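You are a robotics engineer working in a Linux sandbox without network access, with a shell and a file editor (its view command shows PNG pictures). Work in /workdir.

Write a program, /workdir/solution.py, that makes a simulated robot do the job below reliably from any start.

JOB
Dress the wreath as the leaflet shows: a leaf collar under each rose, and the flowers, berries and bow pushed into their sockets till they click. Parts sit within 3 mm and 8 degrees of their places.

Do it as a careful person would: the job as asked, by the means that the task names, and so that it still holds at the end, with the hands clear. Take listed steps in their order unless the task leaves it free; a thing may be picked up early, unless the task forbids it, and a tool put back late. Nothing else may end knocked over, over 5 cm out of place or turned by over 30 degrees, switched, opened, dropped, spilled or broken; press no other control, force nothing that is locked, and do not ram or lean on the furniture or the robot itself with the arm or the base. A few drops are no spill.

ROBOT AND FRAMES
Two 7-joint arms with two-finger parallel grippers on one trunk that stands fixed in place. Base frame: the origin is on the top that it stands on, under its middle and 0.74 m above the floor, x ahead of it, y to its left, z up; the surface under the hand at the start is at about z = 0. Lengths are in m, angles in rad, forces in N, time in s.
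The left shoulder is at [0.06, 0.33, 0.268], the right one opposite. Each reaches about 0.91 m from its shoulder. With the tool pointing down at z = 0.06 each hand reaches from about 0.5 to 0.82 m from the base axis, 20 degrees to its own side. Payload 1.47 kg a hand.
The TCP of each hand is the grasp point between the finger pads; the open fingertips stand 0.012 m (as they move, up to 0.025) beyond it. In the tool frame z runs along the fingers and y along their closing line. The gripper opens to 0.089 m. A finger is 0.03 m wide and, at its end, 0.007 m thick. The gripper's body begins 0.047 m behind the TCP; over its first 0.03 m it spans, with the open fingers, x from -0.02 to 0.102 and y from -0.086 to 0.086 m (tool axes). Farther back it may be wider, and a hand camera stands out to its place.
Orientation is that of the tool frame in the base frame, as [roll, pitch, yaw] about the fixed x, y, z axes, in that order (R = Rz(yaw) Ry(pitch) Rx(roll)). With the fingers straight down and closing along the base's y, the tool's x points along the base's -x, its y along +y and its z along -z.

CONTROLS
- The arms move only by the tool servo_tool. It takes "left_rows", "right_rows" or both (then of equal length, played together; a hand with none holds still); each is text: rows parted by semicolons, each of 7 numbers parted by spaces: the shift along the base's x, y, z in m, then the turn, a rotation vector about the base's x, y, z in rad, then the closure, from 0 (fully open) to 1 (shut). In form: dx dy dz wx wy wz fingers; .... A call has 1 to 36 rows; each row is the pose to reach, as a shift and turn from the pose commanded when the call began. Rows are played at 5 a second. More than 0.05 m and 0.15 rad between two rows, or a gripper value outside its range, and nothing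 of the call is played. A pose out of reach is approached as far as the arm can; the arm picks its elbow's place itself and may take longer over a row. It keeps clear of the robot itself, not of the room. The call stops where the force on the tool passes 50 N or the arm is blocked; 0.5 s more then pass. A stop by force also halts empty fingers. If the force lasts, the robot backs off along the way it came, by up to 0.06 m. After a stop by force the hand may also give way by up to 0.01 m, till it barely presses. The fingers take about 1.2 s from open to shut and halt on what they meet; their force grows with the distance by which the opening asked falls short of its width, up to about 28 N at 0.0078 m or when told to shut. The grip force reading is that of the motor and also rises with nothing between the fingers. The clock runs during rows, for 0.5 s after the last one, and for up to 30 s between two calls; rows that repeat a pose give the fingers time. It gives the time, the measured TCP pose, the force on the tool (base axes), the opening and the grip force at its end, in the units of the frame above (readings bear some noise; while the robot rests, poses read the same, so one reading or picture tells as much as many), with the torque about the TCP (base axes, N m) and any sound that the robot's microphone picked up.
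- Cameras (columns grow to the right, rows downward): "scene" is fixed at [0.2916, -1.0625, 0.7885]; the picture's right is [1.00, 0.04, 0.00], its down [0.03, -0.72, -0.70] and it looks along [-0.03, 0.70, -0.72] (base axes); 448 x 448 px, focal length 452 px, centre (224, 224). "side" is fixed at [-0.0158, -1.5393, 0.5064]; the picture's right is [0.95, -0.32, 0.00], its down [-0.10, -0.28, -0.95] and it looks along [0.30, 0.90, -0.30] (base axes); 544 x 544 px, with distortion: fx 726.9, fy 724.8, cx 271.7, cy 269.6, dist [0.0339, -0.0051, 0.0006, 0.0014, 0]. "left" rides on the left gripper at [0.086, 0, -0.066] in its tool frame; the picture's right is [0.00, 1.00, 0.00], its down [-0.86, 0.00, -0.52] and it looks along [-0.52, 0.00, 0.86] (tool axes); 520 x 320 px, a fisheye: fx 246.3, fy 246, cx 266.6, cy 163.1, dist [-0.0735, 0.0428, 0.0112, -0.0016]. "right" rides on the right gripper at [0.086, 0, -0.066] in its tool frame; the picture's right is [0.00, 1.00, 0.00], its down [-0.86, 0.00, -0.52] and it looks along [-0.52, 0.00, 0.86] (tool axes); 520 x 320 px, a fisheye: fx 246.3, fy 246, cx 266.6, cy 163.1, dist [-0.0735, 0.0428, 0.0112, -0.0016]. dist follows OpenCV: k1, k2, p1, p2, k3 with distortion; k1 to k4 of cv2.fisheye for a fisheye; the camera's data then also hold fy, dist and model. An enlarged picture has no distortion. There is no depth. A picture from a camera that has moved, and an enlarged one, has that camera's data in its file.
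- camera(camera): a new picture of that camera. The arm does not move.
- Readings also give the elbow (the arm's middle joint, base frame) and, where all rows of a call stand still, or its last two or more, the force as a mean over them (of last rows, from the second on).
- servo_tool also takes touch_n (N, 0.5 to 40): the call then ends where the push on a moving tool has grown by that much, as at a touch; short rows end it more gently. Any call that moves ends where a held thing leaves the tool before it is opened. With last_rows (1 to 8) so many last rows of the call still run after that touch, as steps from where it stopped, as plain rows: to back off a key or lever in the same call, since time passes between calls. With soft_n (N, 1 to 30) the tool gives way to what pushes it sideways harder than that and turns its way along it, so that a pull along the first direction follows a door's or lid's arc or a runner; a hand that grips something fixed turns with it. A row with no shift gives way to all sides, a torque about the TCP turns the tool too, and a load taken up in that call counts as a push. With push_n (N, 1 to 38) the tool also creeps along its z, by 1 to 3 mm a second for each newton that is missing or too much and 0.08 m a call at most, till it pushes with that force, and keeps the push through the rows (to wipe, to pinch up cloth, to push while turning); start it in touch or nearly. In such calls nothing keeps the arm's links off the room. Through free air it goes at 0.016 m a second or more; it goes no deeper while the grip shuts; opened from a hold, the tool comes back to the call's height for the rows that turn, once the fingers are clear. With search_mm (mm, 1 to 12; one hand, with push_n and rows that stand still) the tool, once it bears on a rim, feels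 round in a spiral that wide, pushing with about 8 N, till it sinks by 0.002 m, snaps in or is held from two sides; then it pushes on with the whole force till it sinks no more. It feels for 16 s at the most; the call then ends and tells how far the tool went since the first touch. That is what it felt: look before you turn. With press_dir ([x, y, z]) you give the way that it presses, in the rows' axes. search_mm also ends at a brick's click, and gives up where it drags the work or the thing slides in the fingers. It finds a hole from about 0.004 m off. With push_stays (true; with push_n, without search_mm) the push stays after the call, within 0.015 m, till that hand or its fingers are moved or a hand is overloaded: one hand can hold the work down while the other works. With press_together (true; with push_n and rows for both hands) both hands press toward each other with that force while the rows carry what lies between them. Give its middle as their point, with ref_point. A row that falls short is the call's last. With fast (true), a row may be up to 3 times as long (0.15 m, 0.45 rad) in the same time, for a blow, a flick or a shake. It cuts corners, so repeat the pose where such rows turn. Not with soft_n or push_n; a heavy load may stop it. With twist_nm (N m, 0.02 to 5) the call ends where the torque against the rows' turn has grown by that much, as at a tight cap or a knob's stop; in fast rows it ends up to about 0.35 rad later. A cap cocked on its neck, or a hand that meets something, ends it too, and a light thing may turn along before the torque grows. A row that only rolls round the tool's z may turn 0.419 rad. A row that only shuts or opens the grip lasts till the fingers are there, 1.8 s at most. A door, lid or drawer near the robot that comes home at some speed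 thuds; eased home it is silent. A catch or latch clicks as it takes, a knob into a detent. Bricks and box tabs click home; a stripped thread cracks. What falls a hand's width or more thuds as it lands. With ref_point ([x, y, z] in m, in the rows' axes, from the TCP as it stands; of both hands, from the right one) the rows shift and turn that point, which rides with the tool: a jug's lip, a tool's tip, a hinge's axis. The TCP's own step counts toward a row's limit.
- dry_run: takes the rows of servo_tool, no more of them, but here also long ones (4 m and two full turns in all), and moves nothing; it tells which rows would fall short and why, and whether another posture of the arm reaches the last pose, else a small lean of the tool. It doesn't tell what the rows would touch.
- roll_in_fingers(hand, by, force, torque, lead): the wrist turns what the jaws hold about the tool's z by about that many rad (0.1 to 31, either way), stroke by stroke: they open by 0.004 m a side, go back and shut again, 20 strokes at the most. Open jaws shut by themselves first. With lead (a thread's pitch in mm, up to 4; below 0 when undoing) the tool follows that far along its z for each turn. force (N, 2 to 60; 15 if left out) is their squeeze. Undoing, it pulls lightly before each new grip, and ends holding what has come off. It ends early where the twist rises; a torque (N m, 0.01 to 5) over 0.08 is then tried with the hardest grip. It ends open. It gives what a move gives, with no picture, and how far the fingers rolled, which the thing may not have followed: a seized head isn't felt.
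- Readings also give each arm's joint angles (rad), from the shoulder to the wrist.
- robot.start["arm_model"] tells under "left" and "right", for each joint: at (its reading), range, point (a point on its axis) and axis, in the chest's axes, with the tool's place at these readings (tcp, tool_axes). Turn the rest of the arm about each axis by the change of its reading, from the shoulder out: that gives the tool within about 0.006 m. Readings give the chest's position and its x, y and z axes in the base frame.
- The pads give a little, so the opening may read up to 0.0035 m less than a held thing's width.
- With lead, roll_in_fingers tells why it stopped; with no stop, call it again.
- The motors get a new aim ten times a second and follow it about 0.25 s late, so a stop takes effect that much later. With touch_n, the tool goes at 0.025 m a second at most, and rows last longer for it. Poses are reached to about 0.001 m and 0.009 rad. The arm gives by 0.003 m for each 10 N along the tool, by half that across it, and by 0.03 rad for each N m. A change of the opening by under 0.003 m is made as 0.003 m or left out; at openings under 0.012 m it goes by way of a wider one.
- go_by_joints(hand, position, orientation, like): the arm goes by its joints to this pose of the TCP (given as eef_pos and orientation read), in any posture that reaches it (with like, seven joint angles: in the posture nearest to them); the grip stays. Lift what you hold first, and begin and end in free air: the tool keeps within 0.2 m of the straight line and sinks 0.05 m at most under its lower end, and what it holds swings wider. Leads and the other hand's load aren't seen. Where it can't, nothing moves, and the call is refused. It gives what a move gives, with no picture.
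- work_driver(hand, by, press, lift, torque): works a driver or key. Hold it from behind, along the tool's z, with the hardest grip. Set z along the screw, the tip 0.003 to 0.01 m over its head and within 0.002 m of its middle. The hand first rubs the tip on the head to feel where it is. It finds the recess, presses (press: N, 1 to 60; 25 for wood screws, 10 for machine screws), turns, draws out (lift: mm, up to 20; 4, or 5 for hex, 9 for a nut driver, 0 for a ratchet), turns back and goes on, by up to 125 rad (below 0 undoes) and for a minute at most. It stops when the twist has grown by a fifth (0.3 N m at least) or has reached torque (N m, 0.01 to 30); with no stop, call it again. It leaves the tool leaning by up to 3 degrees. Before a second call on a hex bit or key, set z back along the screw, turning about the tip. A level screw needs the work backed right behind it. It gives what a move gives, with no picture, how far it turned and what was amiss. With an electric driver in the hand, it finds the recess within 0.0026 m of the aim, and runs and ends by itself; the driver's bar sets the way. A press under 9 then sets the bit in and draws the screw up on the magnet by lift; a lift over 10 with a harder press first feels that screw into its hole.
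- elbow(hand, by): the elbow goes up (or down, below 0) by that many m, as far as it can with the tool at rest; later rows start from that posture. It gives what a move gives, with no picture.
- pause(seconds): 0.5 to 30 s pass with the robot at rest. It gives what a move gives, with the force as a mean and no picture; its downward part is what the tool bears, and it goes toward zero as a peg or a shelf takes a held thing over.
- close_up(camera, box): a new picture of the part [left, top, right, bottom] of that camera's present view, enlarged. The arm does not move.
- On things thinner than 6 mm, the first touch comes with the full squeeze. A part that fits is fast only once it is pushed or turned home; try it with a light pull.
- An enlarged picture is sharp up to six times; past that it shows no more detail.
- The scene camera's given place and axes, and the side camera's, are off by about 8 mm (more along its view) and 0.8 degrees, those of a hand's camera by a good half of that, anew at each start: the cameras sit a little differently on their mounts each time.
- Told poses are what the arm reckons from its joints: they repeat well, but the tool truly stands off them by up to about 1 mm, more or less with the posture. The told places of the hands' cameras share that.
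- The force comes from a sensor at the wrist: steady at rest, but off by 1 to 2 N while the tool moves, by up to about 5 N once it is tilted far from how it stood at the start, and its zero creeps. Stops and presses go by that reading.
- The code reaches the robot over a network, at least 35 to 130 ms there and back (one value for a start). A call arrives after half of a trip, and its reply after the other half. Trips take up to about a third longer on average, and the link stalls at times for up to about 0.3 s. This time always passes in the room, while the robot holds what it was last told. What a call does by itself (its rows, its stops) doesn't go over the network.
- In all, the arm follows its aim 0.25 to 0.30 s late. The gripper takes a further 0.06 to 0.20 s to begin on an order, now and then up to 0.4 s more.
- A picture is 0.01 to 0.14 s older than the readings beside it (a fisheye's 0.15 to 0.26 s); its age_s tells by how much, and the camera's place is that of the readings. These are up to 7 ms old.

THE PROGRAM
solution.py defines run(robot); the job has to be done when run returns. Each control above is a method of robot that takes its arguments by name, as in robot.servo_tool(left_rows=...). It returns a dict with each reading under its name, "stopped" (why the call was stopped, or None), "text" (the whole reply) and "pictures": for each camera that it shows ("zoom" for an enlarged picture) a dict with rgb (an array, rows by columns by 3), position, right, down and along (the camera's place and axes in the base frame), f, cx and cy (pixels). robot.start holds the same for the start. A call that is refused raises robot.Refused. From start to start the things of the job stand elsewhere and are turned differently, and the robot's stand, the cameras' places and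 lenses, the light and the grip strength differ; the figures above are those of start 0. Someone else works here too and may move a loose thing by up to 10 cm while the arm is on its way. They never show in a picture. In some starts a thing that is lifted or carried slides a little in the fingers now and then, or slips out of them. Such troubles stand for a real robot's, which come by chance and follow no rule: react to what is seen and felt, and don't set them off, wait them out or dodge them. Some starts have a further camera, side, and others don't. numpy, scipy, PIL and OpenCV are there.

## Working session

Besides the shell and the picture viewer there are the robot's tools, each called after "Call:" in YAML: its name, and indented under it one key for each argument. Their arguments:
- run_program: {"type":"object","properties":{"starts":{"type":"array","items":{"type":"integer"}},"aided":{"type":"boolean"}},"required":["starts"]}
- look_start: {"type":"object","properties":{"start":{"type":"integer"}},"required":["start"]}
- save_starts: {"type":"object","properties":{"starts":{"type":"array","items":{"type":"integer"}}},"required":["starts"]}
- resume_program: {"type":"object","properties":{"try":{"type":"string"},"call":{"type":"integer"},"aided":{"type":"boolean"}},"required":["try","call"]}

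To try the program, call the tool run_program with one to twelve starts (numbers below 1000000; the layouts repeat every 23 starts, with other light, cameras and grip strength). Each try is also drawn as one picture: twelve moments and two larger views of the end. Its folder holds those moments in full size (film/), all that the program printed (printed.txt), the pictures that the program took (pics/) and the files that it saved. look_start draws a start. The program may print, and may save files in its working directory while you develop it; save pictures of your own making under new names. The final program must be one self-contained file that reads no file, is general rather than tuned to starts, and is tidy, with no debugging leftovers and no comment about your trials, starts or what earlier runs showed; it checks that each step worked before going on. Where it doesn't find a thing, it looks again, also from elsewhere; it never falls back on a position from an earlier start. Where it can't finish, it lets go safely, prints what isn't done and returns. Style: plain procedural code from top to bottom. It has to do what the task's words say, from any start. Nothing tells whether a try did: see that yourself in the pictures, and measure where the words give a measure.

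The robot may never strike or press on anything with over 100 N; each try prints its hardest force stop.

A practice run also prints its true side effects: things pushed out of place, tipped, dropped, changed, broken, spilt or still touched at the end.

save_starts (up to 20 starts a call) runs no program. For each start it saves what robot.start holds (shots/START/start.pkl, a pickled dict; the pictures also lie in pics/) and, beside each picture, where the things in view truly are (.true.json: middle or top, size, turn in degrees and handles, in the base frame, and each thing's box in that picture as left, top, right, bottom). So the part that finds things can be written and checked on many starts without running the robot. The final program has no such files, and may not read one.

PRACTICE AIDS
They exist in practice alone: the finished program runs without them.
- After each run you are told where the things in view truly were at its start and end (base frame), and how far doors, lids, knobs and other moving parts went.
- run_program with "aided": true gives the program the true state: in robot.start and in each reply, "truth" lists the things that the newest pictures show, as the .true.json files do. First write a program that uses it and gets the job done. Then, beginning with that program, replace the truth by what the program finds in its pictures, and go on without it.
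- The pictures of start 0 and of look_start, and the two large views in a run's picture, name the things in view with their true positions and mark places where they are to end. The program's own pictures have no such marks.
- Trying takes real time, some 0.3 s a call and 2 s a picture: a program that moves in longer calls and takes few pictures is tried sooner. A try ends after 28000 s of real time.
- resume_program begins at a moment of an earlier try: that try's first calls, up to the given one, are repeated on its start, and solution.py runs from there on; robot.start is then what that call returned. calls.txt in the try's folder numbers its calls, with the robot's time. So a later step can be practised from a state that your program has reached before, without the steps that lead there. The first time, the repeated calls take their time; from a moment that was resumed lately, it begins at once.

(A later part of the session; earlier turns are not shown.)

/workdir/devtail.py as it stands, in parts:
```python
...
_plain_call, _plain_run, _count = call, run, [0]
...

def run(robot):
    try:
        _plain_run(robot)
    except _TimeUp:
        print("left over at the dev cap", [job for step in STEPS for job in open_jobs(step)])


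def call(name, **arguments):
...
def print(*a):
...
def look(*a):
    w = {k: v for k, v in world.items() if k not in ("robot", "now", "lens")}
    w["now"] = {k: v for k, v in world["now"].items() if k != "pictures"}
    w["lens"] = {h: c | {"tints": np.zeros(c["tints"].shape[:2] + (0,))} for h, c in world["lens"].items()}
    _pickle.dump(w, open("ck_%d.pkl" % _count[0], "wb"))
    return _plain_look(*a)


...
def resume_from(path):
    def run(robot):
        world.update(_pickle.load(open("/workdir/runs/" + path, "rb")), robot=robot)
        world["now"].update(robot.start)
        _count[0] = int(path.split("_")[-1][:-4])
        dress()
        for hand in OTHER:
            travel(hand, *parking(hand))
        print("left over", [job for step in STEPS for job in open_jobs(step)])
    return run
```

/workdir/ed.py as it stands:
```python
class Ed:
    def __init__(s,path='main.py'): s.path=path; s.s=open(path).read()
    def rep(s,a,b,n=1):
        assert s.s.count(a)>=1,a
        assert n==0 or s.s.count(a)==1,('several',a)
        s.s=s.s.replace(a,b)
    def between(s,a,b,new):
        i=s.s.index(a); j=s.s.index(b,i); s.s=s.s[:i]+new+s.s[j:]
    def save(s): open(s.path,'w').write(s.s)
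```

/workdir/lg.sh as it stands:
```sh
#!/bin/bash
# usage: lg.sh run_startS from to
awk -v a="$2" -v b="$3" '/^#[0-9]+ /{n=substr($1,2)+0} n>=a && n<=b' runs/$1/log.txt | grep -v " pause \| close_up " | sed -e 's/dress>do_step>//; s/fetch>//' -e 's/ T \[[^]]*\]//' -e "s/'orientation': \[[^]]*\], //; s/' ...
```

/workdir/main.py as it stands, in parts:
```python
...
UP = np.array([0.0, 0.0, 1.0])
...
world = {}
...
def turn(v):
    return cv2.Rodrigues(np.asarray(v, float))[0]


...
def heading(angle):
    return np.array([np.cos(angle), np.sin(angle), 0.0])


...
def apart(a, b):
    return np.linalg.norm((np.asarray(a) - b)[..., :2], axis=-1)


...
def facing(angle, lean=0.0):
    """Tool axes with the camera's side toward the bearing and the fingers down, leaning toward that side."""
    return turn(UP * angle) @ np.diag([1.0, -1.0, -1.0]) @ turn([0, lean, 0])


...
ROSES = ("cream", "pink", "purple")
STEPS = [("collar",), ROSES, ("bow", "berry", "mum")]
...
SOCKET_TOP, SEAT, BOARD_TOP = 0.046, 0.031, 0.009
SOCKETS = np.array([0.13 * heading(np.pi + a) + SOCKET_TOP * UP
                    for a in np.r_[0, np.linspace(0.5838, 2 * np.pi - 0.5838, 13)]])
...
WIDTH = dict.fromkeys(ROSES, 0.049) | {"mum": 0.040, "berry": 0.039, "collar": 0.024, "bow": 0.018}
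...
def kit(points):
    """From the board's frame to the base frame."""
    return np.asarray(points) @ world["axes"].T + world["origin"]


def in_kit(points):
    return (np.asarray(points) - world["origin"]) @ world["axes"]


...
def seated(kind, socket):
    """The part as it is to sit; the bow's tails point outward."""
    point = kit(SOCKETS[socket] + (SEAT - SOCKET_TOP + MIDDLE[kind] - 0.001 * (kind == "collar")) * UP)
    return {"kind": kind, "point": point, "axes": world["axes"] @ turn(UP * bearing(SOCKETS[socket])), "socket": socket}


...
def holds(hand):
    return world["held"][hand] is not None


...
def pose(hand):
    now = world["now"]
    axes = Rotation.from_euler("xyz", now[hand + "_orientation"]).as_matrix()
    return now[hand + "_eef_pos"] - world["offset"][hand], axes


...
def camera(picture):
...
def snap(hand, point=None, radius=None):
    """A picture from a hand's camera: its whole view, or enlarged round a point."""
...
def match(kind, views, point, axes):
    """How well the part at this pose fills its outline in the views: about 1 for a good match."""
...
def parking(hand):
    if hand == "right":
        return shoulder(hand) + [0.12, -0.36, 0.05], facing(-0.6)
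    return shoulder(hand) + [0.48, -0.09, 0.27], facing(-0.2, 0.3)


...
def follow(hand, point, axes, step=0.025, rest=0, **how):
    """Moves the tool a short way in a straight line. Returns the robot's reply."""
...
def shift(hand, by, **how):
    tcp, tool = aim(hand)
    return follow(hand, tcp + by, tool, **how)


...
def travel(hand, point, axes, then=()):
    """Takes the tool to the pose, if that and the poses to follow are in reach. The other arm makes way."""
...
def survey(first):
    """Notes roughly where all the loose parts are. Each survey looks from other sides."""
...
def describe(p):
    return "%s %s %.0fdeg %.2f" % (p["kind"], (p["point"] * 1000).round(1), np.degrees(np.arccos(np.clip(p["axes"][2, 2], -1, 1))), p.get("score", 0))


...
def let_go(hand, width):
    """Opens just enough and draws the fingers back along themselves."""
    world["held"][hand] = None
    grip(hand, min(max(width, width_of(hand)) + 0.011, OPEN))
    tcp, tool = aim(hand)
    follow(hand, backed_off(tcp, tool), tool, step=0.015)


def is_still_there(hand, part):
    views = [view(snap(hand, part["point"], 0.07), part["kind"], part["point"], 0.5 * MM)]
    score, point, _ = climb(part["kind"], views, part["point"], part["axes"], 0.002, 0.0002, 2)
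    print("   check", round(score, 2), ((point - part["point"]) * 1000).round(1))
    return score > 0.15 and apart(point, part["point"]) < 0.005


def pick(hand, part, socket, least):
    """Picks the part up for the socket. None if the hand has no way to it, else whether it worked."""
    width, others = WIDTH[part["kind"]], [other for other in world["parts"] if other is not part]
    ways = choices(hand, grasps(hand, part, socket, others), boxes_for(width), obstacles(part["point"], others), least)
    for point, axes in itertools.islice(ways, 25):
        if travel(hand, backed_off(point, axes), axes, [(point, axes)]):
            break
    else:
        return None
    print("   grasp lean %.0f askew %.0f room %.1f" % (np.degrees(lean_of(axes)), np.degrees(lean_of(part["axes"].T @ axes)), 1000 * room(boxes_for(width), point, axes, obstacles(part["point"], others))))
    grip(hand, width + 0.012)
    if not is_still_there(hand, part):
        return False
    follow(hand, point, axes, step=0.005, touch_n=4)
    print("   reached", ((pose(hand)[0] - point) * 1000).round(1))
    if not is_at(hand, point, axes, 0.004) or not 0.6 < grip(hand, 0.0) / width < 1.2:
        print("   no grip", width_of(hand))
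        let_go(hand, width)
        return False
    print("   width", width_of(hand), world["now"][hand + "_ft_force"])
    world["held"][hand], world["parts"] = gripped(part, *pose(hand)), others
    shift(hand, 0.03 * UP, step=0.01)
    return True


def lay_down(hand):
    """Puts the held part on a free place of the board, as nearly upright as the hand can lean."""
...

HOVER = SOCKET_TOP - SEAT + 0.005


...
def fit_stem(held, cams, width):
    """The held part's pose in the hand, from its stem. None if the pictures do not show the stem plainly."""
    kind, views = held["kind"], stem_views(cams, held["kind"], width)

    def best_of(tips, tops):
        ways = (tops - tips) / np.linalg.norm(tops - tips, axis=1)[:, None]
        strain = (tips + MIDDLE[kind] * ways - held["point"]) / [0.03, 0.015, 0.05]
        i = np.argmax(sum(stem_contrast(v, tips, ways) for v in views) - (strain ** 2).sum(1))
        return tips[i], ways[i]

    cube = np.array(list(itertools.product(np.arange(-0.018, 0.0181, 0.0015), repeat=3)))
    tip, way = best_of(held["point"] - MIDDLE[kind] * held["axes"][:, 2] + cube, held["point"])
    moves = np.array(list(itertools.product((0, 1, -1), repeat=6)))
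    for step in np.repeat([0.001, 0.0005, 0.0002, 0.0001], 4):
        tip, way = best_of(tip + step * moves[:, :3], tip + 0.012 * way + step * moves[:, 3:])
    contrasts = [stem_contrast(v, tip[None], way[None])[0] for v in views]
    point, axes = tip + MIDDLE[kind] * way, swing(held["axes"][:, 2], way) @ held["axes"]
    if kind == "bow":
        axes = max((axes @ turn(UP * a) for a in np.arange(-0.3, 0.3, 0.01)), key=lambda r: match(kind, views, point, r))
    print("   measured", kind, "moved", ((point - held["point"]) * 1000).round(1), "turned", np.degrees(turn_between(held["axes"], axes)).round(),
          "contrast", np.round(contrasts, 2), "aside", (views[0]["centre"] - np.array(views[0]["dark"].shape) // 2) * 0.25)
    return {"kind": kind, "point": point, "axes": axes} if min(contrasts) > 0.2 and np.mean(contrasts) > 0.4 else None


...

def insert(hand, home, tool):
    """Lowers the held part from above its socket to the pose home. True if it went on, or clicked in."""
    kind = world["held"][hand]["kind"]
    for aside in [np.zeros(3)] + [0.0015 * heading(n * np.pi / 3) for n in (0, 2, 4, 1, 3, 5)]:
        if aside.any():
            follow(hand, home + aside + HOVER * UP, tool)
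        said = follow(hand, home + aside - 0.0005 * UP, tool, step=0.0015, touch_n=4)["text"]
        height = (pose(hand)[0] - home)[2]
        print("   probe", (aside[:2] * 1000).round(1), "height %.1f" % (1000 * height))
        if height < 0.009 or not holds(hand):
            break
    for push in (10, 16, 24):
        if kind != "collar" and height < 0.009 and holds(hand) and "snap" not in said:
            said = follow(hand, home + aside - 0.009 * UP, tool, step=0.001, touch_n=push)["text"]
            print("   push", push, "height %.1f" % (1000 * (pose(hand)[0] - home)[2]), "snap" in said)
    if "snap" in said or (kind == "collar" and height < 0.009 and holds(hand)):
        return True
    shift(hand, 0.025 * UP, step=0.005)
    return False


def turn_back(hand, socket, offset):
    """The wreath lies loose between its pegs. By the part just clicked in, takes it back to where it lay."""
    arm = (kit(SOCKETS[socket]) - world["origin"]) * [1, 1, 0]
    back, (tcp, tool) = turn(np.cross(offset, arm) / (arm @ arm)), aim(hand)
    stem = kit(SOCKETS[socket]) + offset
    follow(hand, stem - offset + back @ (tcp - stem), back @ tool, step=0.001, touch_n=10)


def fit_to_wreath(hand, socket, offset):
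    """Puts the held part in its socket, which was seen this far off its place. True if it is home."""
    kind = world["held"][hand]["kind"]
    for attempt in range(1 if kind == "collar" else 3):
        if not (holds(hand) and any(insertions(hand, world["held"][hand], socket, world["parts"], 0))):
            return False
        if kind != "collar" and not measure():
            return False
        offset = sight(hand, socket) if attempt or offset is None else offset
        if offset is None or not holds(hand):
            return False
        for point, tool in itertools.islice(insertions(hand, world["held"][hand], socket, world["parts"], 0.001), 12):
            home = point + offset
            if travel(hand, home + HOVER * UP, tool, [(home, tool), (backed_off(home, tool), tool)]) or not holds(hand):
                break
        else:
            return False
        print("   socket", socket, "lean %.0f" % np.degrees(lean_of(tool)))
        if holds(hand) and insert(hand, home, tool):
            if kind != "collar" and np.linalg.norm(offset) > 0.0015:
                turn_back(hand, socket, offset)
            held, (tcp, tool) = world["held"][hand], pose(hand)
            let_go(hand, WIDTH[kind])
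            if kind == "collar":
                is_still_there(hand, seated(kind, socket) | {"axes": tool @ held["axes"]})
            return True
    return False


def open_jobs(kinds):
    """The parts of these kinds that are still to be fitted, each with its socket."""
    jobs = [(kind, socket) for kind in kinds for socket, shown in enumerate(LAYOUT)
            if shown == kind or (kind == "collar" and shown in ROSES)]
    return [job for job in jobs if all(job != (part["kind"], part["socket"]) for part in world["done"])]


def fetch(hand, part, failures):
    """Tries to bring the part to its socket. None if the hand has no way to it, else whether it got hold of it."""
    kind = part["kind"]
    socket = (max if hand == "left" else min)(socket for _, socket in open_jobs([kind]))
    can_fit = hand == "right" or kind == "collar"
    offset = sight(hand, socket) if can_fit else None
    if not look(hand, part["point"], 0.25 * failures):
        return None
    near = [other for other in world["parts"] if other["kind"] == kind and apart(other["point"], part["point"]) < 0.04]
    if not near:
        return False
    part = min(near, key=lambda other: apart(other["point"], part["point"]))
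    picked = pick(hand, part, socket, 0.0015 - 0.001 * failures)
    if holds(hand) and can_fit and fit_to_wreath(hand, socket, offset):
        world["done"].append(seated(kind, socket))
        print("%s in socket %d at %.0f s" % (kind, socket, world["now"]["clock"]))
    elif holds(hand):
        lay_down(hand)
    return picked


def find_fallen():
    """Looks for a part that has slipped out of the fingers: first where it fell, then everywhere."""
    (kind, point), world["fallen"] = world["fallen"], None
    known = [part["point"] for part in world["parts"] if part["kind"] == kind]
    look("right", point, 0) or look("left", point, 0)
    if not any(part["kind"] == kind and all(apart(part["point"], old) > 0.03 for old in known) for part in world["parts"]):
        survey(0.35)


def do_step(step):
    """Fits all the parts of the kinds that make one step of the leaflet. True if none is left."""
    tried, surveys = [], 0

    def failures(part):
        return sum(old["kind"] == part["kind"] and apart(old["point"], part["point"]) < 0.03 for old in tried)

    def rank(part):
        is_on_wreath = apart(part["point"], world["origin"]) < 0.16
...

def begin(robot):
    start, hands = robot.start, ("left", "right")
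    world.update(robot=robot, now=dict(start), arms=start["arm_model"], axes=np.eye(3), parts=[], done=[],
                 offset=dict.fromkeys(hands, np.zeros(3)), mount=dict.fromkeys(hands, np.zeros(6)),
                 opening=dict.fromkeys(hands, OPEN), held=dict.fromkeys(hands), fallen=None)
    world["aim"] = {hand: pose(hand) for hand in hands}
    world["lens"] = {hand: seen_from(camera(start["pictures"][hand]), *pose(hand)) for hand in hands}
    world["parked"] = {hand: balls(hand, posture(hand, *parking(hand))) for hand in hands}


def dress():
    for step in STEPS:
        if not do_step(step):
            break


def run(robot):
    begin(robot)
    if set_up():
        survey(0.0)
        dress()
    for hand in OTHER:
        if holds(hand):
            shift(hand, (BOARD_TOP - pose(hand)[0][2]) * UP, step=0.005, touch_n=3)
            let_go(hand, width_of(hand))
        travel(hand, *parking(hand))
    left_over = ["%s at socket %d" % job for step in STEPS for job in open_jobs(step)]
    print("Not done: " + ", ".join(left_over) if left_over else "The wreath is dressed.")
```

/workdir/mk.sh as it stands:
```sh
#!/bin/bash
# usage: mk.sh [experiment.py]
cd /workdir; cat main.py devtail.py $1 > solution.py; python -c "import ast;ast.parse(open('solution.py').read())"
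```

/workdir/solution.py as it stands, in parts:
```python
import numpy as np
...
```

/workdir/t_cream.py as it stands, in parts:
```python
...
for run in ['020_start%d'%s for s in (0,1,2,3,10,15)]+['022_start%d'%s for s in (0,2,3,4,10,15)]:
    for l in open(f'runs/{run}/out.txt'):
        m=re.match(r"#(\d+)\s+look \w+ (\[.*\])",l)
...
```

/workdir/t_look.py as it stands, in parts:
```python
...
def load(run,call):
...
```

```bash
cd /workdir; cat > su.py <<'E'
# python su.py run_startS : one line per fetch, for those that were not routine
import sys,re
for run in sys.argv[1:]:
    print('==',run); groups=[]
    for l in open(f'runs/{run}/out.txt'):
        n,t=l.rstrip().split(' ',1)
        if re.match(r'\w+ \[',t): groups.append([n+' '+re.sub(r'\s+',' ',re.sub(r'\.\d?(?=[ \]])','',t))])
        elif groups: groups[-1].append(re.sub(r'\s+',' ',t.strip()))
    for g in groups:
        ok=any(' in socket' in x for x in g); n=sum(x.startswith('probe') for x in g); m=sum(x.startswith(('measured','push')) for x in g)
        if ok and n==1 and m<=2 and not any(x.startswith(('lost','refused','!!!','survey')) for x in g) and '-a' not in sys.argv: continue
        out=[]
        for x in g[1:]:
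            if x.startswith(('sight','width')): continue
            if x.startswith('look'): x=x[:7].replace('look ','L')
            if x.startswith('survey'): x='SURVEY'
            if x.startswith('probe'): x='p'+x.split('height ')[1]
            if x.startswith('measured'): x='M'+re.sub(r'.*moved (\[.*?\]).*turned (\[.*?\]).*contrast (\[.*?\]).*',lambda m:m[1]+m[2].replace('.','')+'c%.2f'%min(map(float,m[3][1:-1].split())),x)
            if x.startswith('reached') and max(abs(float(v)) for v in x[9:-1].split())<1.5: continue
            if x.startswith('check'): x=x if float(x.split()[1])<.4 else ''
            out.append(x.replace('grasp lean','G').replace(' askew ','/').replace(' room ','/').replace('height ',''))
        print(g[0],'|',' '.join(filter(None,out))[:420])
E
python su.py 024_start{27,28,29,30,31}
```

```text
== 024_start27
#96 collar [468 18 12 ] 0deg 0.80 0 | Lri G 0/0/4.9 no grip 0.0
#289 cream [ 55 -32 34 ] 0deg 0.65 0 | refused right [ 0.002 -0.032 0.154] [ 1.76 -0.48 0. 2.72 -0. 0.9 -1.38] it found no way there; nothing moved refused right [ 0.009 -0.005 0.154] [ 1.73 -0.38 0. 2.64 -0. 0.88 -0.89] it found no way there; nothing moved refused right [ 0.009 -0.059 0.154] [ 1.76 -0.6 0. 2.8 -0. 0.94 -1.91] it found no way there; nothing moved refused right [0.029 0.014 0.154] [ 1.66 -0.32 0. 2.59 -0. 0.87 -0.43] it found no way there;
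#367 cream [ 496 -675 34 ] 0deg 0.76 0 | Lri G 1/0/14.2 M[-0.2 0.2 0.3][-1 0 0]c0.80 socket 8 lean 1 p12.3 p15.5 p1.8 push 10 0.5 True cream in socket 8 at 654 s
#620 bow [ 151 -558 34 ] 0deg 0.58 0 | Lri G 34/0/10.1 laid down, lean 0, tilt 0, 0.3
#831 mum [190 -70 37] 4deg 1.10 0 | Lri G 17/20/13.8 M[ 1.4 0.4 -1. ][0 1 0]c0.52 socket 1 lean 19 p12.6 p14.9 p2.2 push 10 0.4 True mum in socket 1 at 1383 s
#918 mum [ 469 -411 36] 5deg 1.09 0 | Lri G 4/0/16.5 M[ 0.9 0. -0.5][-1 -4 -0]c0.56 socket 9 lean 3 p1.7 push 10 1.7 False push 16 0.2 True mum in socket 9 at 1521 s
#960 mum [ 291 -621 36 ] 8deg 0.97 0 | Lri G 6/10/13.0 M[ 0.7 -0. -0.8][ 2 -4 -0]c0.55 socket 13 lean 7 p1.7 push 10 1.6 False push 16 0.4 True mum in socket 13 at 1593 s The wreath is dressed.
== 024_start28
#63 collar [330 40 12 ] 0deg 0.77 0 | Lri G 10/11/6.4 check 0.28 [ 0. -0.5 0. ] no grip 0.0
#260 collar [329 39 19] 1deg 0.77 1 | Lri
#604 bow [ 240 -486 39] 23deg 1.77 0 | Lri G 19/40/22.6 M[-3.9 2.1 6. ][ 4 3 -1]c0.47 socket 0 lean 37 p13.4 p14.4 p0.8 push 10 -0.2 True bow in socket 0 at 976 s
#702 berry [ 362 -635 36 ] 5deg 0.94 0 | Lri G 2/0/8.6 lost the berry [0.406 0.146 0.138] Lri
#744 berry [405 107 23] 178deg 1.49 0 | Lri G 29/150/6.6 laid down, lean 52, tilt 99, -3.0
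#775 berry [370 29 29] 0deg 1.00 0 | Lri G 19/70/8.0 laid down, lean 52, tilt 18, 0.0
#893 mum [243 18 35] 1deg 1.04 0 | Lri G 15/30/13.3 M[-0.3 -0.1 0.1][ -0 -11 0]c0.59 socket 1 lean 19 p11.0 p13.6 p13.6 p9.5 p14.2 p9.6 p14.0 M[ 0.6 -0.2 0.2][-0 -1 0]c0.58 socket 1 lean 18 p9.2 p10.9 p10.4 p13.7 p11.2 p11.4 p14.3 M[-0.1 0.2 -0.3][ 0 -1 -0]c0.59 socket 1 lean 17 p10.0 p13.5 p11.5 p12.0 p12.3 p10.9 p13.8 laid down, lean 17, tilt 1, -1.0
#1057 mum [468 -69 37] 15deg 0.62 0 | Lri G 12/0/15.7 M[ 1.2 -0. 0.1][ -2 -12 0]c0.64 socket 5 lean 12 p-0.0 push 10 -0.0 False push 16 -1.2 True mum in socket 5 at 1667 s
== 024_start29
#265 cream [ 53 -34 34 ] 0deg 0.66 0 | refused right [ 0.007 -0.007 0.154] [ 1.73 -0.39 0. 2.65 -0. 0.88 -0.88] it found no way there; nothing moved refused right [0.026 0.012 0.154] [ 1.67 -0.32 0. 2.6 -0. 0.87 -0.43] it found no way there; nothing moved refused right [-0.001 -0.034 0.154] [ 1.77 -0.49 0. 2.73 -0. 0.9 -1.37] it found no way there; nothing moved refused right [0.053 0.02 0.154] [ 1.59 -0.3 0. 2.58 -0. 0.87 0.02] it found no way there; not
#529 purple [ 309 -617 33] 83deg 0.85 0 | Lri G 33/50/7.0 M[-1. 0.2 1.8][ 0 -3 0]c0.76 laid down, lean 52, tilt 1, -1.2
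#574 purple [330 30 29] 0deg 1.00 0 | Lri G 2/0/24.0 M[ 0.5 -0.2 0.5][-0 1 0]c0.78 socket 12 lean 1 p0.7 push 10 0.7 False push 16 -0.4 True purple in socket 12 at 978 s
== 024_start30
#163 collar [330 153 12 ] 0deg 0.82 0 | Lle G 0/0/6.7 socket 12 lean 0 p14.1 p13.8 p0.1 collar in socket 12 at 309 s
#272 cream [ 57 -17 34 ] 0deg 0.57 0 | refused right [0.011 0.009 0.154] [ 1.71 -0.33 0. 2.6 0. 0.87 -0.91] it found no way there; nothing moved refused right [ 0.004 -0.018 0.154] [ 1.75 -0.43 0. 2.68 0. 0.89 -1.4 ] it found no way there; nothing moved refused right [0.03 0.029 0.154] [ 1.65 -0.27 0. 2.55 0. 0.86 -0.44] it found no way there; nothing moved refused right [ 0.012 -0.044 0.154] [ 1.74 -0.54 0. 2.76 0. 0.92 -1.93] it found no way there; noth
#537 purple [ 387 -686 44 ] 1deg 1.02 0 | Lri G 0/0/12.5 M[0.1 0.5 0.6][1 0 0]c0.83 socket 12 lean 1 p0.7 push 10 0.6 False push 16 -0.7 True purple in socket 12 at 887 s
#588 bow [ 306 -666 38] 24deg 1.49 0 | Lri G 11/30/8.2 lost the bow [0.404 0.143 0.163] Lri
#638 bow [462 217 35] 34deg 1.21 0 | Lri G 12/40/22.2 laid down, lean 40, tilt 0, 0.3
#766 berry [ 391 -519 28] 87deg 0.90 0 | Lri G 20/70/7.8 laid down, lean 63, tilt 7, 1.0
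#797 berry [330 30 30 ] 0deg 1.00 0 | Lri
#812 berry [388 47 24] 178deg 1.46 0 | Lri G 31/150/6.9 laid down, lean 63, tilt 87, -2.9
#886 mum [190 -69 37] 5deg 1.00 0 | Lri G 26/30/12.4 M[-4. -0.1 2.6][ 0 3 -0]c0.45 laid down, lean 34, tilt 1, -0.6
#930 mum [471 -69 37] 9deg 0.95 0 | Lri G 17/20/14.6 M[ 1.3 -0.1 -0.2][-0 2 -0]c0.65 socket 1 lean 18 p12.2 p12.7 p13.8 p11.2 p14.3 p11.9 p11.3 M[-0.1 0.6 0. ][ 0 -1 0]c0.64 socket 1 lean 18 p0.5 push 10 -0.9 True mum in socket 1 at 1564 s
#1046 mum [ 470 -409 38 ] 10deg 1.01 0 | Lri G 2/0/14.8 lost the mum [0.328 0.106 0.138] Lri
#1134 mum [ 207 -503 36 ] 8deg 1.21 0 | Lri G 9/10/10.6 M[-0.4 -0.4 -1. ][2 2 0]c0.58 socket 13 lean 9 p18.1 p4.7 push 10 3.2 True mum in socket 13 at 1864 s
#1181 berry [337 4 28] 88deg 0.97 1 | Lri G 19/70/8.2 laid down, lean 63, tilt 7, 1.4
== 024_start31
#267 cream [ 530 -121 34 ] 0deg 0.58 0 | Lri
#283 cream [72 -5 34 ] 0deg 0.58 0 | refused right [ 0.019 -0.006 0.154] [ 1.7 -0.39 0. 2.65 0. 0.88 -1.44] it found no way there; nothing moved refused right [ 0.026 -0.033 0.154] [ 1.68 -0.5 0. 2.73 0. 0.91 -1.98] it found no way there; nothing moved refused right [0.026 0.021 0.154] [ 1.67 -0.29 0. 2.57 0. 0.87 -0.95] it found no way there; nothing moved refused right [ 0.046 -0.053 0.154] [ 1.62 -0.59 0. 2.8 0. 0.94 -2.57] it found no way there; not
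#302 cream [ 383 -575 34 ] 0deg 0.83 0 | Lri G 1/0/23.4 M[-0.6 0.1 0.3][ 1 -0 -0]c0.78 socket 6 lean 0 p12.3 p14.8 p14.8 p1.6 push 10 1.5 False push 16 0.3 True cream in socket 6 at 536 s
#412 pink [ 386 -451 34 ] 0deg 0.86 0 | Lri G 2/0/8.0 M[ 0.4 0.4 -0.1][ 1 -2 0]c0.75 socket 4 lean 2 p1.3 push 10 1.2 False push 16 0.0 True pink in socket 4 at 679 s
#513 purple [ 159 -509 34 ] 0deg 0.87 0 | Lri G 10/10/20.1 M[-0.7 -0.4 0.1][-0 -0 0]c0.73 socket 2 lean 10 p1.2 push 10 1.2 False push 16 -0.1 True purple in socket 2 at 822 s
#567 purple [ 387 -704 34] 2deg 1.07 0 | Lri G 0/0/15.1 lost the purple [0.408 0.146 0.144] Lri
#618 purple [339 121 20 ] 178deg 1.27 0 | Lri G 30/150/3.5 laid down, lean 63, tilt 87, -2.1
#648 purple [331 30 29] 0deg 1.00 0 | Lri G 29/50/9.6 M[0.1 0.3 2.5][-0 6 0]c0.69 laid down, lean 40, tilt 16, -0.4
#870 berry [ 238 -711 27 ] 1deg 1.00 0 | Lri G 3/0/6.9 M[ 0.2 0.1 -0.6][-0 3 0]c0.55 socket 11 lean 3 p1.4 push 10 1.4 False push 16 -0.0 True berry in socket 11 at 1350 s
#915 mum [471 -70 38] 7deg 1.19 0 | Lri G 27/30/12.2 M[ 1.4 -0.5 -0.7][0 1 0]c0.41 socket 1 lean 29 p14.3 p14.9 p14.2 p0.7 push 10 -0.4 True mum in socket 1 at 1425 s
#964 mum [190 -69 37] 8deg 1.00 0 | Lri G 3/0/17.4 M[ 0.1 0.3 -0.3][-0 -4 -0]c0.50 socket 5 lean 4 p11.3 p14.3 p1.0 push 10 -0.4 True mum in socket 5 at 1498 s
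#1050 mum [ 310 -453 26] 51deg 0.70 0 | Lri G 24/30/7.5 M[ 1.6 0.7 -0.4][-1 -4 1]c0.74 socket 13 lean 26 p17.5 p15.5 p19.0 p5.1 push 10 4.0 True mum in socket 13 at 1637 s The wreath is dressed.
```

```bash
cd /workdir && cat > e1.py <<'E'
from ed import Ed
e=Ed()
e.between('def turn_back(','def fit_to_wreath(','')
e.between('def insert(','def fit_to_wreath(','''def insert(hand, home, tool):
    """Lowers the held part from above its socket to the pose home. True if it went on, or clicked in."""
    kind = world["held"][hand]["kind"]

    def lower(point, step, force):
        said = follow(hand, point, tool, step=step, touch_n=force)["text"]
        print("   probe", force, "height %.1f" % (1000 * (pose(hand)[0] - home)[2]), "snap" in said)
        return (pose(hand)[0] - home)[2], "snap" in said

    for aside in [np.zeros(3)] + [0.0015 * heading(n * np.pi / 3) for n in (0, 2, 4, 1, 3, 5)]:
        if aside.any():
            follow(hand, home + aside + HOVER * UP, tool)
        height, clicked = lower(home + aside - 0.0005 * UP, 0.0015, 4)
        if kind != "collar" and ON_RIM > height > INSIDE and holds(hand):
            height, clicked = lower(home + aside - 0.0005 * UP, 0.001, 10)
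        if height < INSIDE or not holds(hand):
            break
    for force in (11, 17, 24):
        if kind != "collar" and height < INSIDE and holds(hand) and not clicked:
            height, clicked = lower(home + aside - 0.009 * UP, 0.001, force)
    if clicked or (kind == "collar" and height < INSIDE and holds(hand)):
        return True
    shift(hand, 0.025 * UP, step=0.005)
    return False


''')
e.rep('''HOVER = SOCKET_TOP - SEAT + 0.005
''','''# Heights over a part's seat: clear of the socket, standing on its rim, and well inside it.
HOVER, ON_RIM, INSIDE = 0.020, 0.013, 0.008
''')
e.between('        if holds(hand) and insert(hand, home, tool):','def open_jobs(','''        if holds(hand) and insert(hand, home, tool):
            part = seated(kind, socket)
            if kind == "collar":
                part["axes"] = tool @ world["held"][hand]["axes"]
            let_go(hand, WIDTH[kind])
            world["done"].append(part)
            print("%s in socket %d at %.0f s" % (kind, socket, world["now"]["clock"]))
            return kind != "collar" or has_collar(hand, socket, offset)
    return False


def has_collar(hand, socket, offset):
    """Looks whether the socket's collar sits round it. One that does not is to be found and fitted again."""
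    collar = next(part for part in world["done"] if part["socket"] == socket)
    others = [part for part in world["done"] if part is not collar]
    world["done"] = others
    if is_still_there(hand, collar | {"point": collar["point"] + offset}, 0.6, 0.003):
        world["done"] = others + [collar]
        return True
    world["fallen"] = "collar", collar["point"]
    return False


''')
e.rep('''def is_still_there(hand, part):
''','''def is_still_there(hand, part, least, tolerance):
''')
e.rep('return score > 0.15 and apart(point, part["point"]) < 0.005','return score > least and apart(point, part["point"]) < tolerance')
e.rep('''def pick(hand, part, socket, least):
    """Picks the part up for the socket. None if the hand has no way to it, else whether it worked."""
    width, others = WIDTH[part["kind"]], [other for other in world["parts"] if other is not part]
''','''def pick(hand, part, socket, failures):
    """Picks the part up for the socket. None if the hand has no way to it, else whether it worked."""
    width, others = WIDTH[part["kind"]], [other for other in world["parts"] if other is not part]
    least = 0.0015 - 0.001 * failures
''')
e.rep('    if not is_still_there(hand, part):','    if not failures and not is_still_there(hand, part, 0.15, 0.005):')
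e.rep('''    if not look(hand, part["point"], 0.25 * failures):''','''    if kind in ROSES and offset is not None and not has_collar(hand, socket, offset):
        return True
    if not look(hand, part["point"], 0.25 * failures):''')
e.between('    picked = pick(hand, part, socket, 0.0015','def find_fallen(','''    picked = pick(hand, part, socket, failures)
    if holds(hand) and can_fit:
        fit_to_wreath(hand, socket, offset)
    if holds(hand):
        lay_down(hand)
    return picked


''')
e.between('def do_step(','def begin(','''def dress():
    """Fits the parts, always one of the leaflet's first step that is not finished."""
    tried, surveys, idle, most = [], 0, 0, 0

    def failures(part):
        return sum(old["kind"] == part["kind"] and apart(old["point"], part["point"]) < 0.03 for old in tried)

    def rank(part):
        is_on_wreath = apart(part["point"], world["origin"]) < 0.16
        return (-min(part["score"], 0.7), failures(part), not is_on_wreath, kinds.index(part["kind"]),
                apart(part["point"], kit([0, 0.15, 0])))

    while any(map(open_jobs, STEPS)) and not any(world["held"].values()) and idle < 25 and surveys < 5:
        kinds, idle = [kind for kind, _ in next(filter(None, map(open_jobs, STEPS)))], idle + 1
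        if world["fallen"]:
            find_fallen()
        wanted = [part for part in world["parts"] if part["kind"] in kinds and failures(part) < 4]
        if not wanted:
            surveys += 1
            survey(0.7 * surveys)
            continue
        part = min(wanted, key=rank)
        print(describe(part), failures(part))
        far = part["kind"] == "collar" and in_kit(part["point"])[1] > 0.36
        for hand in ("left", "right") if far else ("right", "left"):
            picked = fetch(hand, part, failures(part))
            if picked is not None:
                break
        if not picked:
            tried.append(part)
        if len(world["done"]) > most:
            surveys, idle, most = 0, 0, len(world["done"])


''')
e.between('''def dress():
    for step in STEPS:''','def run(','')
e.save()
d=Ed('devtail.py')
d.rep('''    try:
        _plain_run(robot)
''','''    try:
        _plain_run(robot)
        _inspect(robot)
''')
d.s+='''

def _inspect(robot):
    """Aided runs only: the true pose of every fitted part against its socket."""
    if "truth" not in robot.start:
        return
    seen = {}
    if travel("right", kit([0, 0, 0.25]) - 0.07 * facing(0)[:, 0], facing(0)):
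        call("pause", seconds=0.5)
        snap("right", kit([0, 0, 0.04]), 0.19)
        for socket in range(14):
            snap("right", kit(SOCKETS[socket]), 0.03)
            for t in world["now"].get("truth") or []:
                seen[t["name"], tuple(t["centre"])] = t
    travel("right", *parking("right"))
    _pickle.dump((seen, world["origin"], world["axes"]), open("inspect.pkl", "wb"))
'''
d.rep('''        print("left over", [job for step in STEPS for job in open_jobs(step)])
    return run''','''        print("left over", [job for step in STEPS for job in open_jobs(step)])
        _inspect(robot)
    return run''')
d.save()
E
python e1.py && sed -i "s/if x.startswith('probe'): x=.*/if x.startswith('probe'): x='p'+x.split()[1]+':'+x.split()[3]+'!'*x.endswith('True')/; s/n=sum(x.startswith('probe') for x in g)/n=sum(x.startswith('probe 4') for x in g)/" su.py
cat > x.py <<'E'


def run(robot):
    w = _pickle.load(open("/workdir/runs/024_start25/ck_413.pkl", "rb"))
    for part, yaw in zip(w["done"], (-162, -157, -1, 49, 34, 23)):
        part["axes"] = turn(UP * np.radians(yaw + _OFF))
    _pickle.dump(w, open("/workdir/runs/024_start25/ckb_409.pkl", "wb"))
    resume_from("024_start25/ckb_409.pkl")(robot)
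E
python - <<'E'
import pickle,json,glob,numpy as np
w=pickle.load(open('/workdir/runs/024_start25/ck_413.pkl','rb')); print([(p['kind'],p['socket']) for p in w['done']])
t=json.load(open(sorted(glob.glob('/workdir/shots/0/**/*scene*.true.json',recursive=True))[0])); print(type(t), t if isinstance(t,dict) and len(str(t))<500 else str(t)[:500])
E
grep -n "look left\|look right" runs/024_start25/out.txt | head -3 | cut -c1-200
```

```text
[('collar', 2), ('collar', 4), ('collar', 6), ('collar', 12), ('collar', 8), ('collar', 10), ('cream', 6), ('pink', 4)]
<class 'dict'> {'time_s': 0.0, 'things': [{'name': 'leaf collar', 'centre': [0.22, 0.04, 0.016], 'size': [0.074, 0.074, 0.014], 'yaw': -90.0, 'tilt': 0, 'foot_top_z': [0.009, 0.023], 'box': [202, 137, 227, 153]}, {'name': 'leaf collar', 'centre': [0.144, 0.173, 0.014], 'size': [0.074, 0.074, 0.014], 'yaw': -56.0, 'tilt': 12, 'foot_top_z': [-0.003, 0.031], 'box': [181, 113, 205, 127]}, {'name': 'leaf collar', 'centre': [0.389, 0.013, 0.016], 'size': [0.074, 0.074, 0.014], 'yaw': 155.0, 'tilt': 0, 'foot_top_z': 
7:#79    look right ['collar [317.9  11.3  17.9] 0deg 1.19']
18:#111    look right ['mum [470.3 -70.8  36. ] 7deg 1.07', 'collar [451.   17.9  17.7] 0deg 1.21']
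29:#143    look right ['mum [190.2 -70.5  36.4] 9deg 0.99', 'collar [203.7  25.6  17.9] 0deg 1.10']
```

```bash
cd /workdir && sed -i 's/yaw + _OFF/yaw/' x.py && ./mk.sh x.py
```

```text
(no output)
```

Call:
resume_program:
  try: "024_start25"
  call: 409
  aided: true

```text
start 25: the program ran to its end; ended at 2470 s after 1295 calls; force stops 0; side effects: none; picture: runs/031_start25/film.png
truly, at the start (base frame, m): leaf collar middle [0.203, 0.026, 0.016], turned -5.0 degrees; leaf collar middle [0.188, 0.156, 0.016], turned 22.0 degrees; leaf collar middle [0.317, 0.012, 0.016], turned -138.0 degrees; leaf collar middle [0.313, 0.162, 0.016], turned 53.0 degrees; leaf collar middle [0.45, 0.019, 0.016], turned -150.0 degrees; leaf collar middle [0.471, 0.209, 0.016], turned 22.0 degrees; yellow mum middle [0.19, -0.07, 0.031], turned -90.0 degrees; purple rose middle [0.522, -0.503, 0.023], turned -149.0 degrees; berry pick middle [0.341, -0.547, 0.031], turned 75.0 degrees; pink rose middle [0.465, -0.575, 0.034], turned -90.0 degrees; yellow mum middle [0.47, -0.07, 0.031], turned -90.0 degrees; cream rose middle [0.491, -0.686, 0.032], turned -90.0 degrees; berry pick middle [0.308, -0.503, 0.031], turned -87.0 degrees; cream rose middle [0.336, -0.587, 0.032], turned -117.0 degrees; yellow mum middle [0.191, -0.443, 0.029], turned 82.0 degrees; pink rose middle [0.321, -0.663, 0.025], turned -62.0 degrees
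truly, at the end (base frame, m): leaf collar middle [0.467, 0.208, 0.037], turned -143.0 degrees; leaf collar middle [0.33, 0.031, 0.016], turned -81.0 degrees; leaf collar middle [0.565, 0.377, 0.031], turned 88.0 degrees; leaf collar middle [0.716, 0.217, 0.029], turned -68.0 degrees; leaf collar middle [0.478, 0.314, 0.035], turned 38.0 degrees; leaf collar middle [0.65, 0.139, 0.033], turned -114.0 degrees; yellow mum middle [0.19, -0.07, 0.031], turned -93.0 degrees; purple rose middle [0.565, 0.378, 0.049], turned 110.0 degrees; berry pick middle [0.341, -0.547, 0.031], turned 75.0 degrees; pink rose middle [0.478, 0.315, 0.053], turned 69.0 degrees; yellow mum middle [0.47, -0.07, 0.031], turned -90.0 degrees; cream rose middle [0.467, 0.208, 0.055], turned 120.0 degrees; berry pick middle [0.308, -0.503, 0.031], turned -87.0 degrees; cream rose middle [0.336, -0.587, 0.032], turned -117.0 degrees; yellow mum middle [0.191, -0.443, 0.029], turned 82.0 degrees; pink rose middle [0.321, -0.663, 0.025], turned -62.0 degrees
#1669 left over [('collar', 10), ('cream', 8), ('pink', 10), ('bow', 0), ('berry', 3), ('berry', 7), ('berry', 11), ('mum', 1), ('mum', 5), ('mum', 9), ('mum', 13)]
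```

```bash
cd /workdir; head -32 runs/031_start25/out.txt | cut -c1-200; ./lg.sh 031_start25 428 446 190
```

```text
#409 cream [ 345.6 -592.1   33.7] 79deg 0.87 0
#412    sight 8 [1.1 0.8 0. ]
#414    check 1.37 [-0.2 -0.3  0. ]
#424    look right ['purple [ 379.7 -655.6   44. ] 3deg 1.09', 'cream [ 345.7 -592.5   33.3] 82deg 0.91', 'pink [ 327.7 -669.3   30.2] 48deg 0.49', 'berry [ 306.6 -501.6   36.5] 24deg 0.26', 'purple [
#427    grasp lean 32 askew 50 room 4.4
#430    check -0.26 [ 5.2 19.   0. ]
#430 purple [ 521.7 -504.2   33.9] 4deg 1.11 0
#435    sight 2 [1.3 0.7 0. ]
#437    check 1.37 [-0.2  0.   0. ]
#448    look right ['purple [ 521.8 -503.3   33. ] 1deg 1.11', 'mum [ 439.6 -455.6   34.8] 1deg 1.02']
#452    grasp lean 9 askew 10 room 11.9
#455    check 1.27 [ 0. -1.  0.]
#456    reached [ 0.6 -0.  -0.8]
#457    width 0.0483 [0.3, -0.2, -0.1]
#479    measured purple moved [ 0.8 -0.2  0.4] turned [-0.  1. -0.] contrast [0.79 0.83 0.85] aside [-0.75 -0.5 ]
#484    socket 2 lean 9
#485    probe 4 height 0.8 False
#486    probe 11 height -0.4 True
#488 purple in socket 2 at 733 s
#488 purple [ 379.7 -655.6   44. ] 3deg 1.09 0
#493    sight 12 [0.5 0.1 0. ]
#495    check 1.37 [0.5 1.  0. ]
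#505    look right ['purple [ 379.6 -655.6   44.1] 0deg 1.09', 'cream [ 345.7 -593.4   33.6] 82deg 0.89', 'pink [ 327.9 -669.4   30.8] 49deg 0.83', 'purple [ 379.6 -655.6   44.5] 1deg 1.10', 'berry [ 
#508    grasp lean 1 askew 0 room 17.4
#511    check 1.18 [-0.8  0.2  0. ]
#512    reached [0.1 0.1 0.1]
#513    width 0.0471 [0.2, 0.0, 0.3]
#535    measured purple moved [0.2 0.7 0.3] turned [ 1.  2. -0.] contrast [0.79 0.84 0.79] aside [-1.  -0.5]
#539    socket 12 lean 2
#540    probe 4 height 1.0 False
#541    probe 11 height -0.1 True
#543 purple in socket 12 at 809 s
#428 644.3 dress>pick>grip>shift servo_tool {'right': '2 rows, last 0 0 0 0 0 0 0.31306'}
    right pos [0.3796, -0.612, 0.1073] rpy [3.14, 0.56, -0.52] F [0.3, -0.8, -0.9] w 0.0607 q [-0.668, 0.45, -0.009, 1.794, -0.082, 1.454, -0.124]
  >>>    check -0.26 [ 5.2 19.   0. ]
  >>> purple [ 521.7 -504.2   33.9] 4deg 1.11 0
#431 646.6 dress>sight>open_wide servo_tool {'right': '3 rows, last 0 0 0.01179 0 0 0 0'}
    right pos [0.3792, -0.6123, 0.1191] rpy [3.14, 0.56, -0.52] F [0.5, -0.9, -1.1] w 0.0888 q [-0.668, 0.433, -0.01, 1.782, -0.08, 1.482, -0.127]
#432 648.7 dress>sight>travel>go go_by_joints {'right', [0.363, -0.406, 0.2], 'like': [-0.213, -0.272, -0.005, 2.374, -0.04, 1.317, 0.843]}
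    right pos [0.3625, -0.406, 0.1997] rpy [2.911, 0.157, -1.061] F [0.4, -0.5, -0.6] w 0.0888 q [-0.213, -0.274, -0.005, 2.375, -0.042, 1.316, 0.841]
#433 650.6 dress>sight>travel>go go_by_joints {'right', [0.261, -0.28, 0.161], 'like': [0.242, -0.976, 0.0, 2.965, 0.0, 1.152, 1.813]}
    right pos [0.2612, -0.2801, 0.1606] rpy [-3.14, 0.002, -1.572] F [0.4, -0.3, 0.1] w 0.0888 q [0.248, -0.979, -0.005, 2.965, -0.005, 1.152, 1.819]
  >>>    sight 2 [1.3 0.7 0. ]
  >>>    check 1.37 [-0.2  0.   0. ]
#438 654.4 dress>look>look>views_of>travel>go go_by_joints {'right', [0.397, -0.369, 0.201], 'like': [-0.112, -0.416, -0.004, 2.528, -0.001, 1.03, 1.721]}
    right pos [0.3971, -0.3695, 0.2005] rpy [-3.14, 0.002, -1.834] F [0.4, -0.2, -0.1] w 0.0888 q [-0.105, -0.417, -0.012, 2.529, -0.005, 1.028, 1.721]
#439 656.6 dress>look>look>views_of>travel>go go_by_joints {'right', [0.495, -0.551, 0.154], 'like': [-0.47, 0.144, 0.0, 2.091, 0.0, 0.906, 1.625]}
    right pos [0.494, -0.5502, 0.1537] rpy [3.14, 0.002, -2.093] F [0.4, -0.2, 0.0] w 0.0888 q [-0.405, 0.143, -0.066, 2.093, 0.014, 0.909, 1.613]
#442 661.5 dress>look>look>views_of>travel>go go_by_joints {'right', [0.576, -0.504, 0.154], 'like': [-0.326, 0.319, 0.0, 1.852, 0.0, 0.971, -0.326]}
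    right pos [0.575, -0.5047, 0.154] rpy [3.141, 0.002, -0.003] F [0.3, -0.2, -0.1] w 0.0888 q [-0.367, 0.319, 0.044, 1.85, -0.017, 0.974, -0.311]
#445 664.6 dress>look>look>views_of>travel>go go_by_joints {'right', [0.551, -0.497, 0.204], 'like': [-0.326, 0.184, 0.0, 1.885, -0.001, 1.074, -0.323]}
    right pos [0.5519, -0.4965, 0.2037] rpy [3.141, 0.002, -0.003] F [0.4, -0.2, 0.0] w 0.0888 q [-0.367, 0.187, 0.044, 1.883, -0.009, 1.075, -0.316]
#446 667.8 dress>look>look>views_of>travel>go go_by_joints {'right', [0.495, -0.457, 0.154], 'like': [-0.285, 0.039, 0.0, 2.222, 0.0, 0.88, -2.379]}
    right pos [0.4959, -0.457, 0.153] rpy [3.14, 0.002, 2.094] F [0.4, -0.2, 0.1] w 0.0888 q [-0.435, 0.04, 0.152, 2.224, -0.009, 0.876, -2.372]
```

```bash
cd /workdir && sed -n 33,62p runs/031_start25/out.txt | cut -c1-170; n=$(grep -m1 "^#[0-9]* *width 0.02" runs/031_start25/out.txt | cut -d' ' -f1 | tr -d '#'); ./lg.sh 031_start25 $((n-1)) $((n+9)) 170; grep -h -A1 "pick>shift" runs/024_start2[789]/log.txt | grep -o "F \[[^]]*\]" | tr -d '[],' | awk '{s+=$4; q+=$4*$4; n++; if($4<m)m=$4} END {print "lift Fz mean",s/n,"sd",sqrt(q/n-s*s/n/n),"min",m}'
```

```text
#543 pink [ 327.9 -669.4   30.8] 49deg 0.83 0
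#547    sight 10 [-0.5 -0.2  0. ]
#549    check 1.41 [-5. -2.  0.]
#558    look right ['mum [470.2 -71.3  36.7] 5deg 0.83', 'collar [ 362.6 -118.6   38. ] 3deg 1.09']
#558 collar [ 362.6 -118.6   38. ] 3deg 1.09 0
#561    sight 10 [ 0.2 -0.3  0. ]
#570    look right ['mum [470.3 -70.9  37.4] 8deg 0.74', 'collar [ 362.3 -118.4   38. ] 3deg 1.09']
#572    grasp lean 3 askew 0 room 2.6
#575    check 1.21 [ 0.2 -0.3  0. ]
#576    reached [ 0.3 -0.7  0.3]
#577    width 0.0239 [-0.9, 0.3, 3.4]
#582    socket 10 lean 0
#583    probe 4 height 5.5 False
#585 collar in socket 10 at 868 s
#587    check 1.22 [1.  0.8 0. ]
#587 pink [ 327.9 -669.4   30.8] 49deg 0.83 0
#591    sight 10 [5.4 2.9 0. ]
#593    check 1.45 [-5.8 -3.   0. ]
#602    look right ['mum [470.7 -71.4  36.1] 4deg 1.06', 'collar [ 367.8 -115.5   41.6] 1deg 1.11']
#602 collar [ 367.8 -115.5   41.6] 1deg 1.11 0
#605    sight 10 [5.8 3.5 0. ]
#614    look right ['mum [470.3 -71.4  36.6] 3deg 1.06', 'collar [ 367.5 -115.2   41.6] 1deg 1.11']
#617    grasp lean 1 askew 0 room 6.7
#620    check 1.2 [ 0.3 -0.3  0. ]
#621    reached [-0.5 -0.3  0. ]
#622    width 0.0237 [0.4, 0.4, 0.6]
#627    socket 10 lean 0
#628    probe 4 height 11.9 False
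#630    probe 4 height 11.6 False
#632    probe 4 height 11.8 False
#576 853.8 dress>pick servo_tool {'right': '12 rows, last 0.00276 0.00108 -0.05694 0 0 0 0.59459', 'touch_n': 4}
    right pos [0.3615, -0.1195, 0.0591] rpy [-3.142, 0.057, -2.77] F [0.7, -0.1, 0.2] w 0.0363 q [0.614, -0.031, -0.002, 2.663, -0.031, 0.454, -2.873]
  >>>    reached [ 0.3 -0.7  0.3]
#577 855.1 dress>pick>grip>shift servo_tool {'right': '2 rows, last 0 0 0 0 0 0 1.00000'}
    right pos [0.3614, -0.119, 0.0601] rpy [3.14, 0.057, -2.77] F [-0.9, 0.3, 3.4] w 0.0239 q [0.616, -0.033, -0.002, 2.662, -0.028, 0.457, -2.875]
  >>>    width 0.0239 [-0.9, 0.3, 3.4]
#578 856.5 dress>pick>shift servo_tool {'right': '4 rows, last 0 0 0.03000 0 0 0 1.00000'}
    right pos [0.3616, -0.1183, 0.0895] rpy [3.136, 0.063, -2.77] F [0.7, -0.5, -2.7] w 0.0239 q [0.616, -0.126, -0.002, 2.648, -0.019, 0.557, -2.882]
#579 858.1 dress>fit_to_wreath>travel servo_tool {'right': '2 rows, last 0 0 0.03540 0 0 0 1.00000'}
    right pos [0.3615, -0.119, 0.1245] rpy [3.138, 0.052, -2.768] F [0.4, -0.2, -2.8] w 0.0239 q [0.618, -0.213, -0.003, 2.608, -0.016, 0.695, -2.889]
#580 859.0 dress>fit_to_wreath>travel>go go_by_joints {'right', [0.368, -0.116, 0.122], 'like': [0.606, -0.152, 0.0, 2.541, 0.001, 0.75, -2.916]}
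    right pos [0.3686, -0.1157, 0.1222] rpy [3.136, 0.004, -2.761] F [0.5, -0.1, -2.9] w 0.0239 q [0.618, -0.15, -0.012, 2.538, 0.003, 0.75, -2.92]
#581 859.0 dress>fit_to_wreath>travel dry_run {'right': '3 rows, last -0.00013 -0.00014 -0.00559 0 0 0 1.00000'}
#582 861.7 dress>fit_to_wreath>travel servo_tool {'right': '10 rows, last 0 0 -0.04059 0 0 0 1.00000', 'touch_n': 6}
    right pos [0.3688, -0.1167, 0.0817] rpy [3.136, 0.004, -2.761] F [0.6, 0.1, -2.9] w 0.0239 q [0.614, -0.051, -0.01, 2.578, 0.005, 0.611, -2.923]
  >>>    socket 10 lean 0
#583 864.7 dress>fit_to_wreath>insert>lower servo_tool {'right': '14 rows, last 0 0 -0.02050 0 0 0 1.00000', 'touch_n': 4}
    right pos [0.3685, -0.1164, 0.0673] rpy [-3.14, -0.007, -2.765] F [0.2, -0.2, -2.2] w 0.0239 q [0.613, -0.005, -0.007, 2.578, 0.0, 0.576, -2.915]
    | stopped in row 12 (right hand): the force on the tool changed by as much as was asked; the commanded pose now lies on the row's line, as far along as the tool got
  >>>    probe 4 height 5.5 False
#584 866.1 dress>fit_to_wreath>let_go>grip>shift servo_tool {'right': '2 rows, last 0 0 0 0 0 0 0.60586'}
    right pos [0.3684, -0.1164, 0.0673] rpy [-3.14, 0.002, -2.765] F [0.5, 0.1, 0.2] w 0.0347 q [0.613, -0.01, -0.007, 2.585, -0.005, 0.564, -2.908]
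#585 867.5 dress>fit_to_wreath>let_go servo_tool {'right': '4 rows, last -0.00013 -0.00014 0.05500 0 0 0 0.60586'}
    right pos [0.3682, -0.1169, 0.1229] rpy [-3.14, 0.004, -2.765] F [0.7, 0.0, 0.1] w 0.0347 q [0.609, -0.154, -0.003, 2.539, -0.005, 0.752, -2.909]
  >>> collar in socket 10 at 868 s
lift Fz mean -0.25 sd 0.222418 min -0.8
```

```bash
cd /workdir; cat > solution.py <<'E'
import numpy as np
def run(robot):
    def show(tag, r):
        t = robot.camera(camera="scene").get("truth") or []
        c = [(x["centre"], x["tilt"], x["yaw"]) for x in t if x["name"] == "leaf collar"]
        print(tag, r["right_ft_force"], r["right_wrist_torque"], c[0], c[-1], r["stopped"])
    def move(d, w, n, **k):
        return robot.servo_tool(right_rows=";".join("%.5f %.5f %.5f %.5f %.5f %.5f 1" % (*(np.r_[d, w] * (i + 1) / n),) for i in range(n)), **k)
    show("lift", move([0, 0, 0.004], [0, 0, 0], 2))
    for w in (0.05, -0.1, 0.15, -0.2, 0.3, -0.4, 0.2):
        show("twist %.2f" % w, move([0, 0, 0], [0, 0, w], 4))
    show("lift", move([0, 0, 0.008], [0, 0, 0], 3))
E
```

```text
(no output)
```

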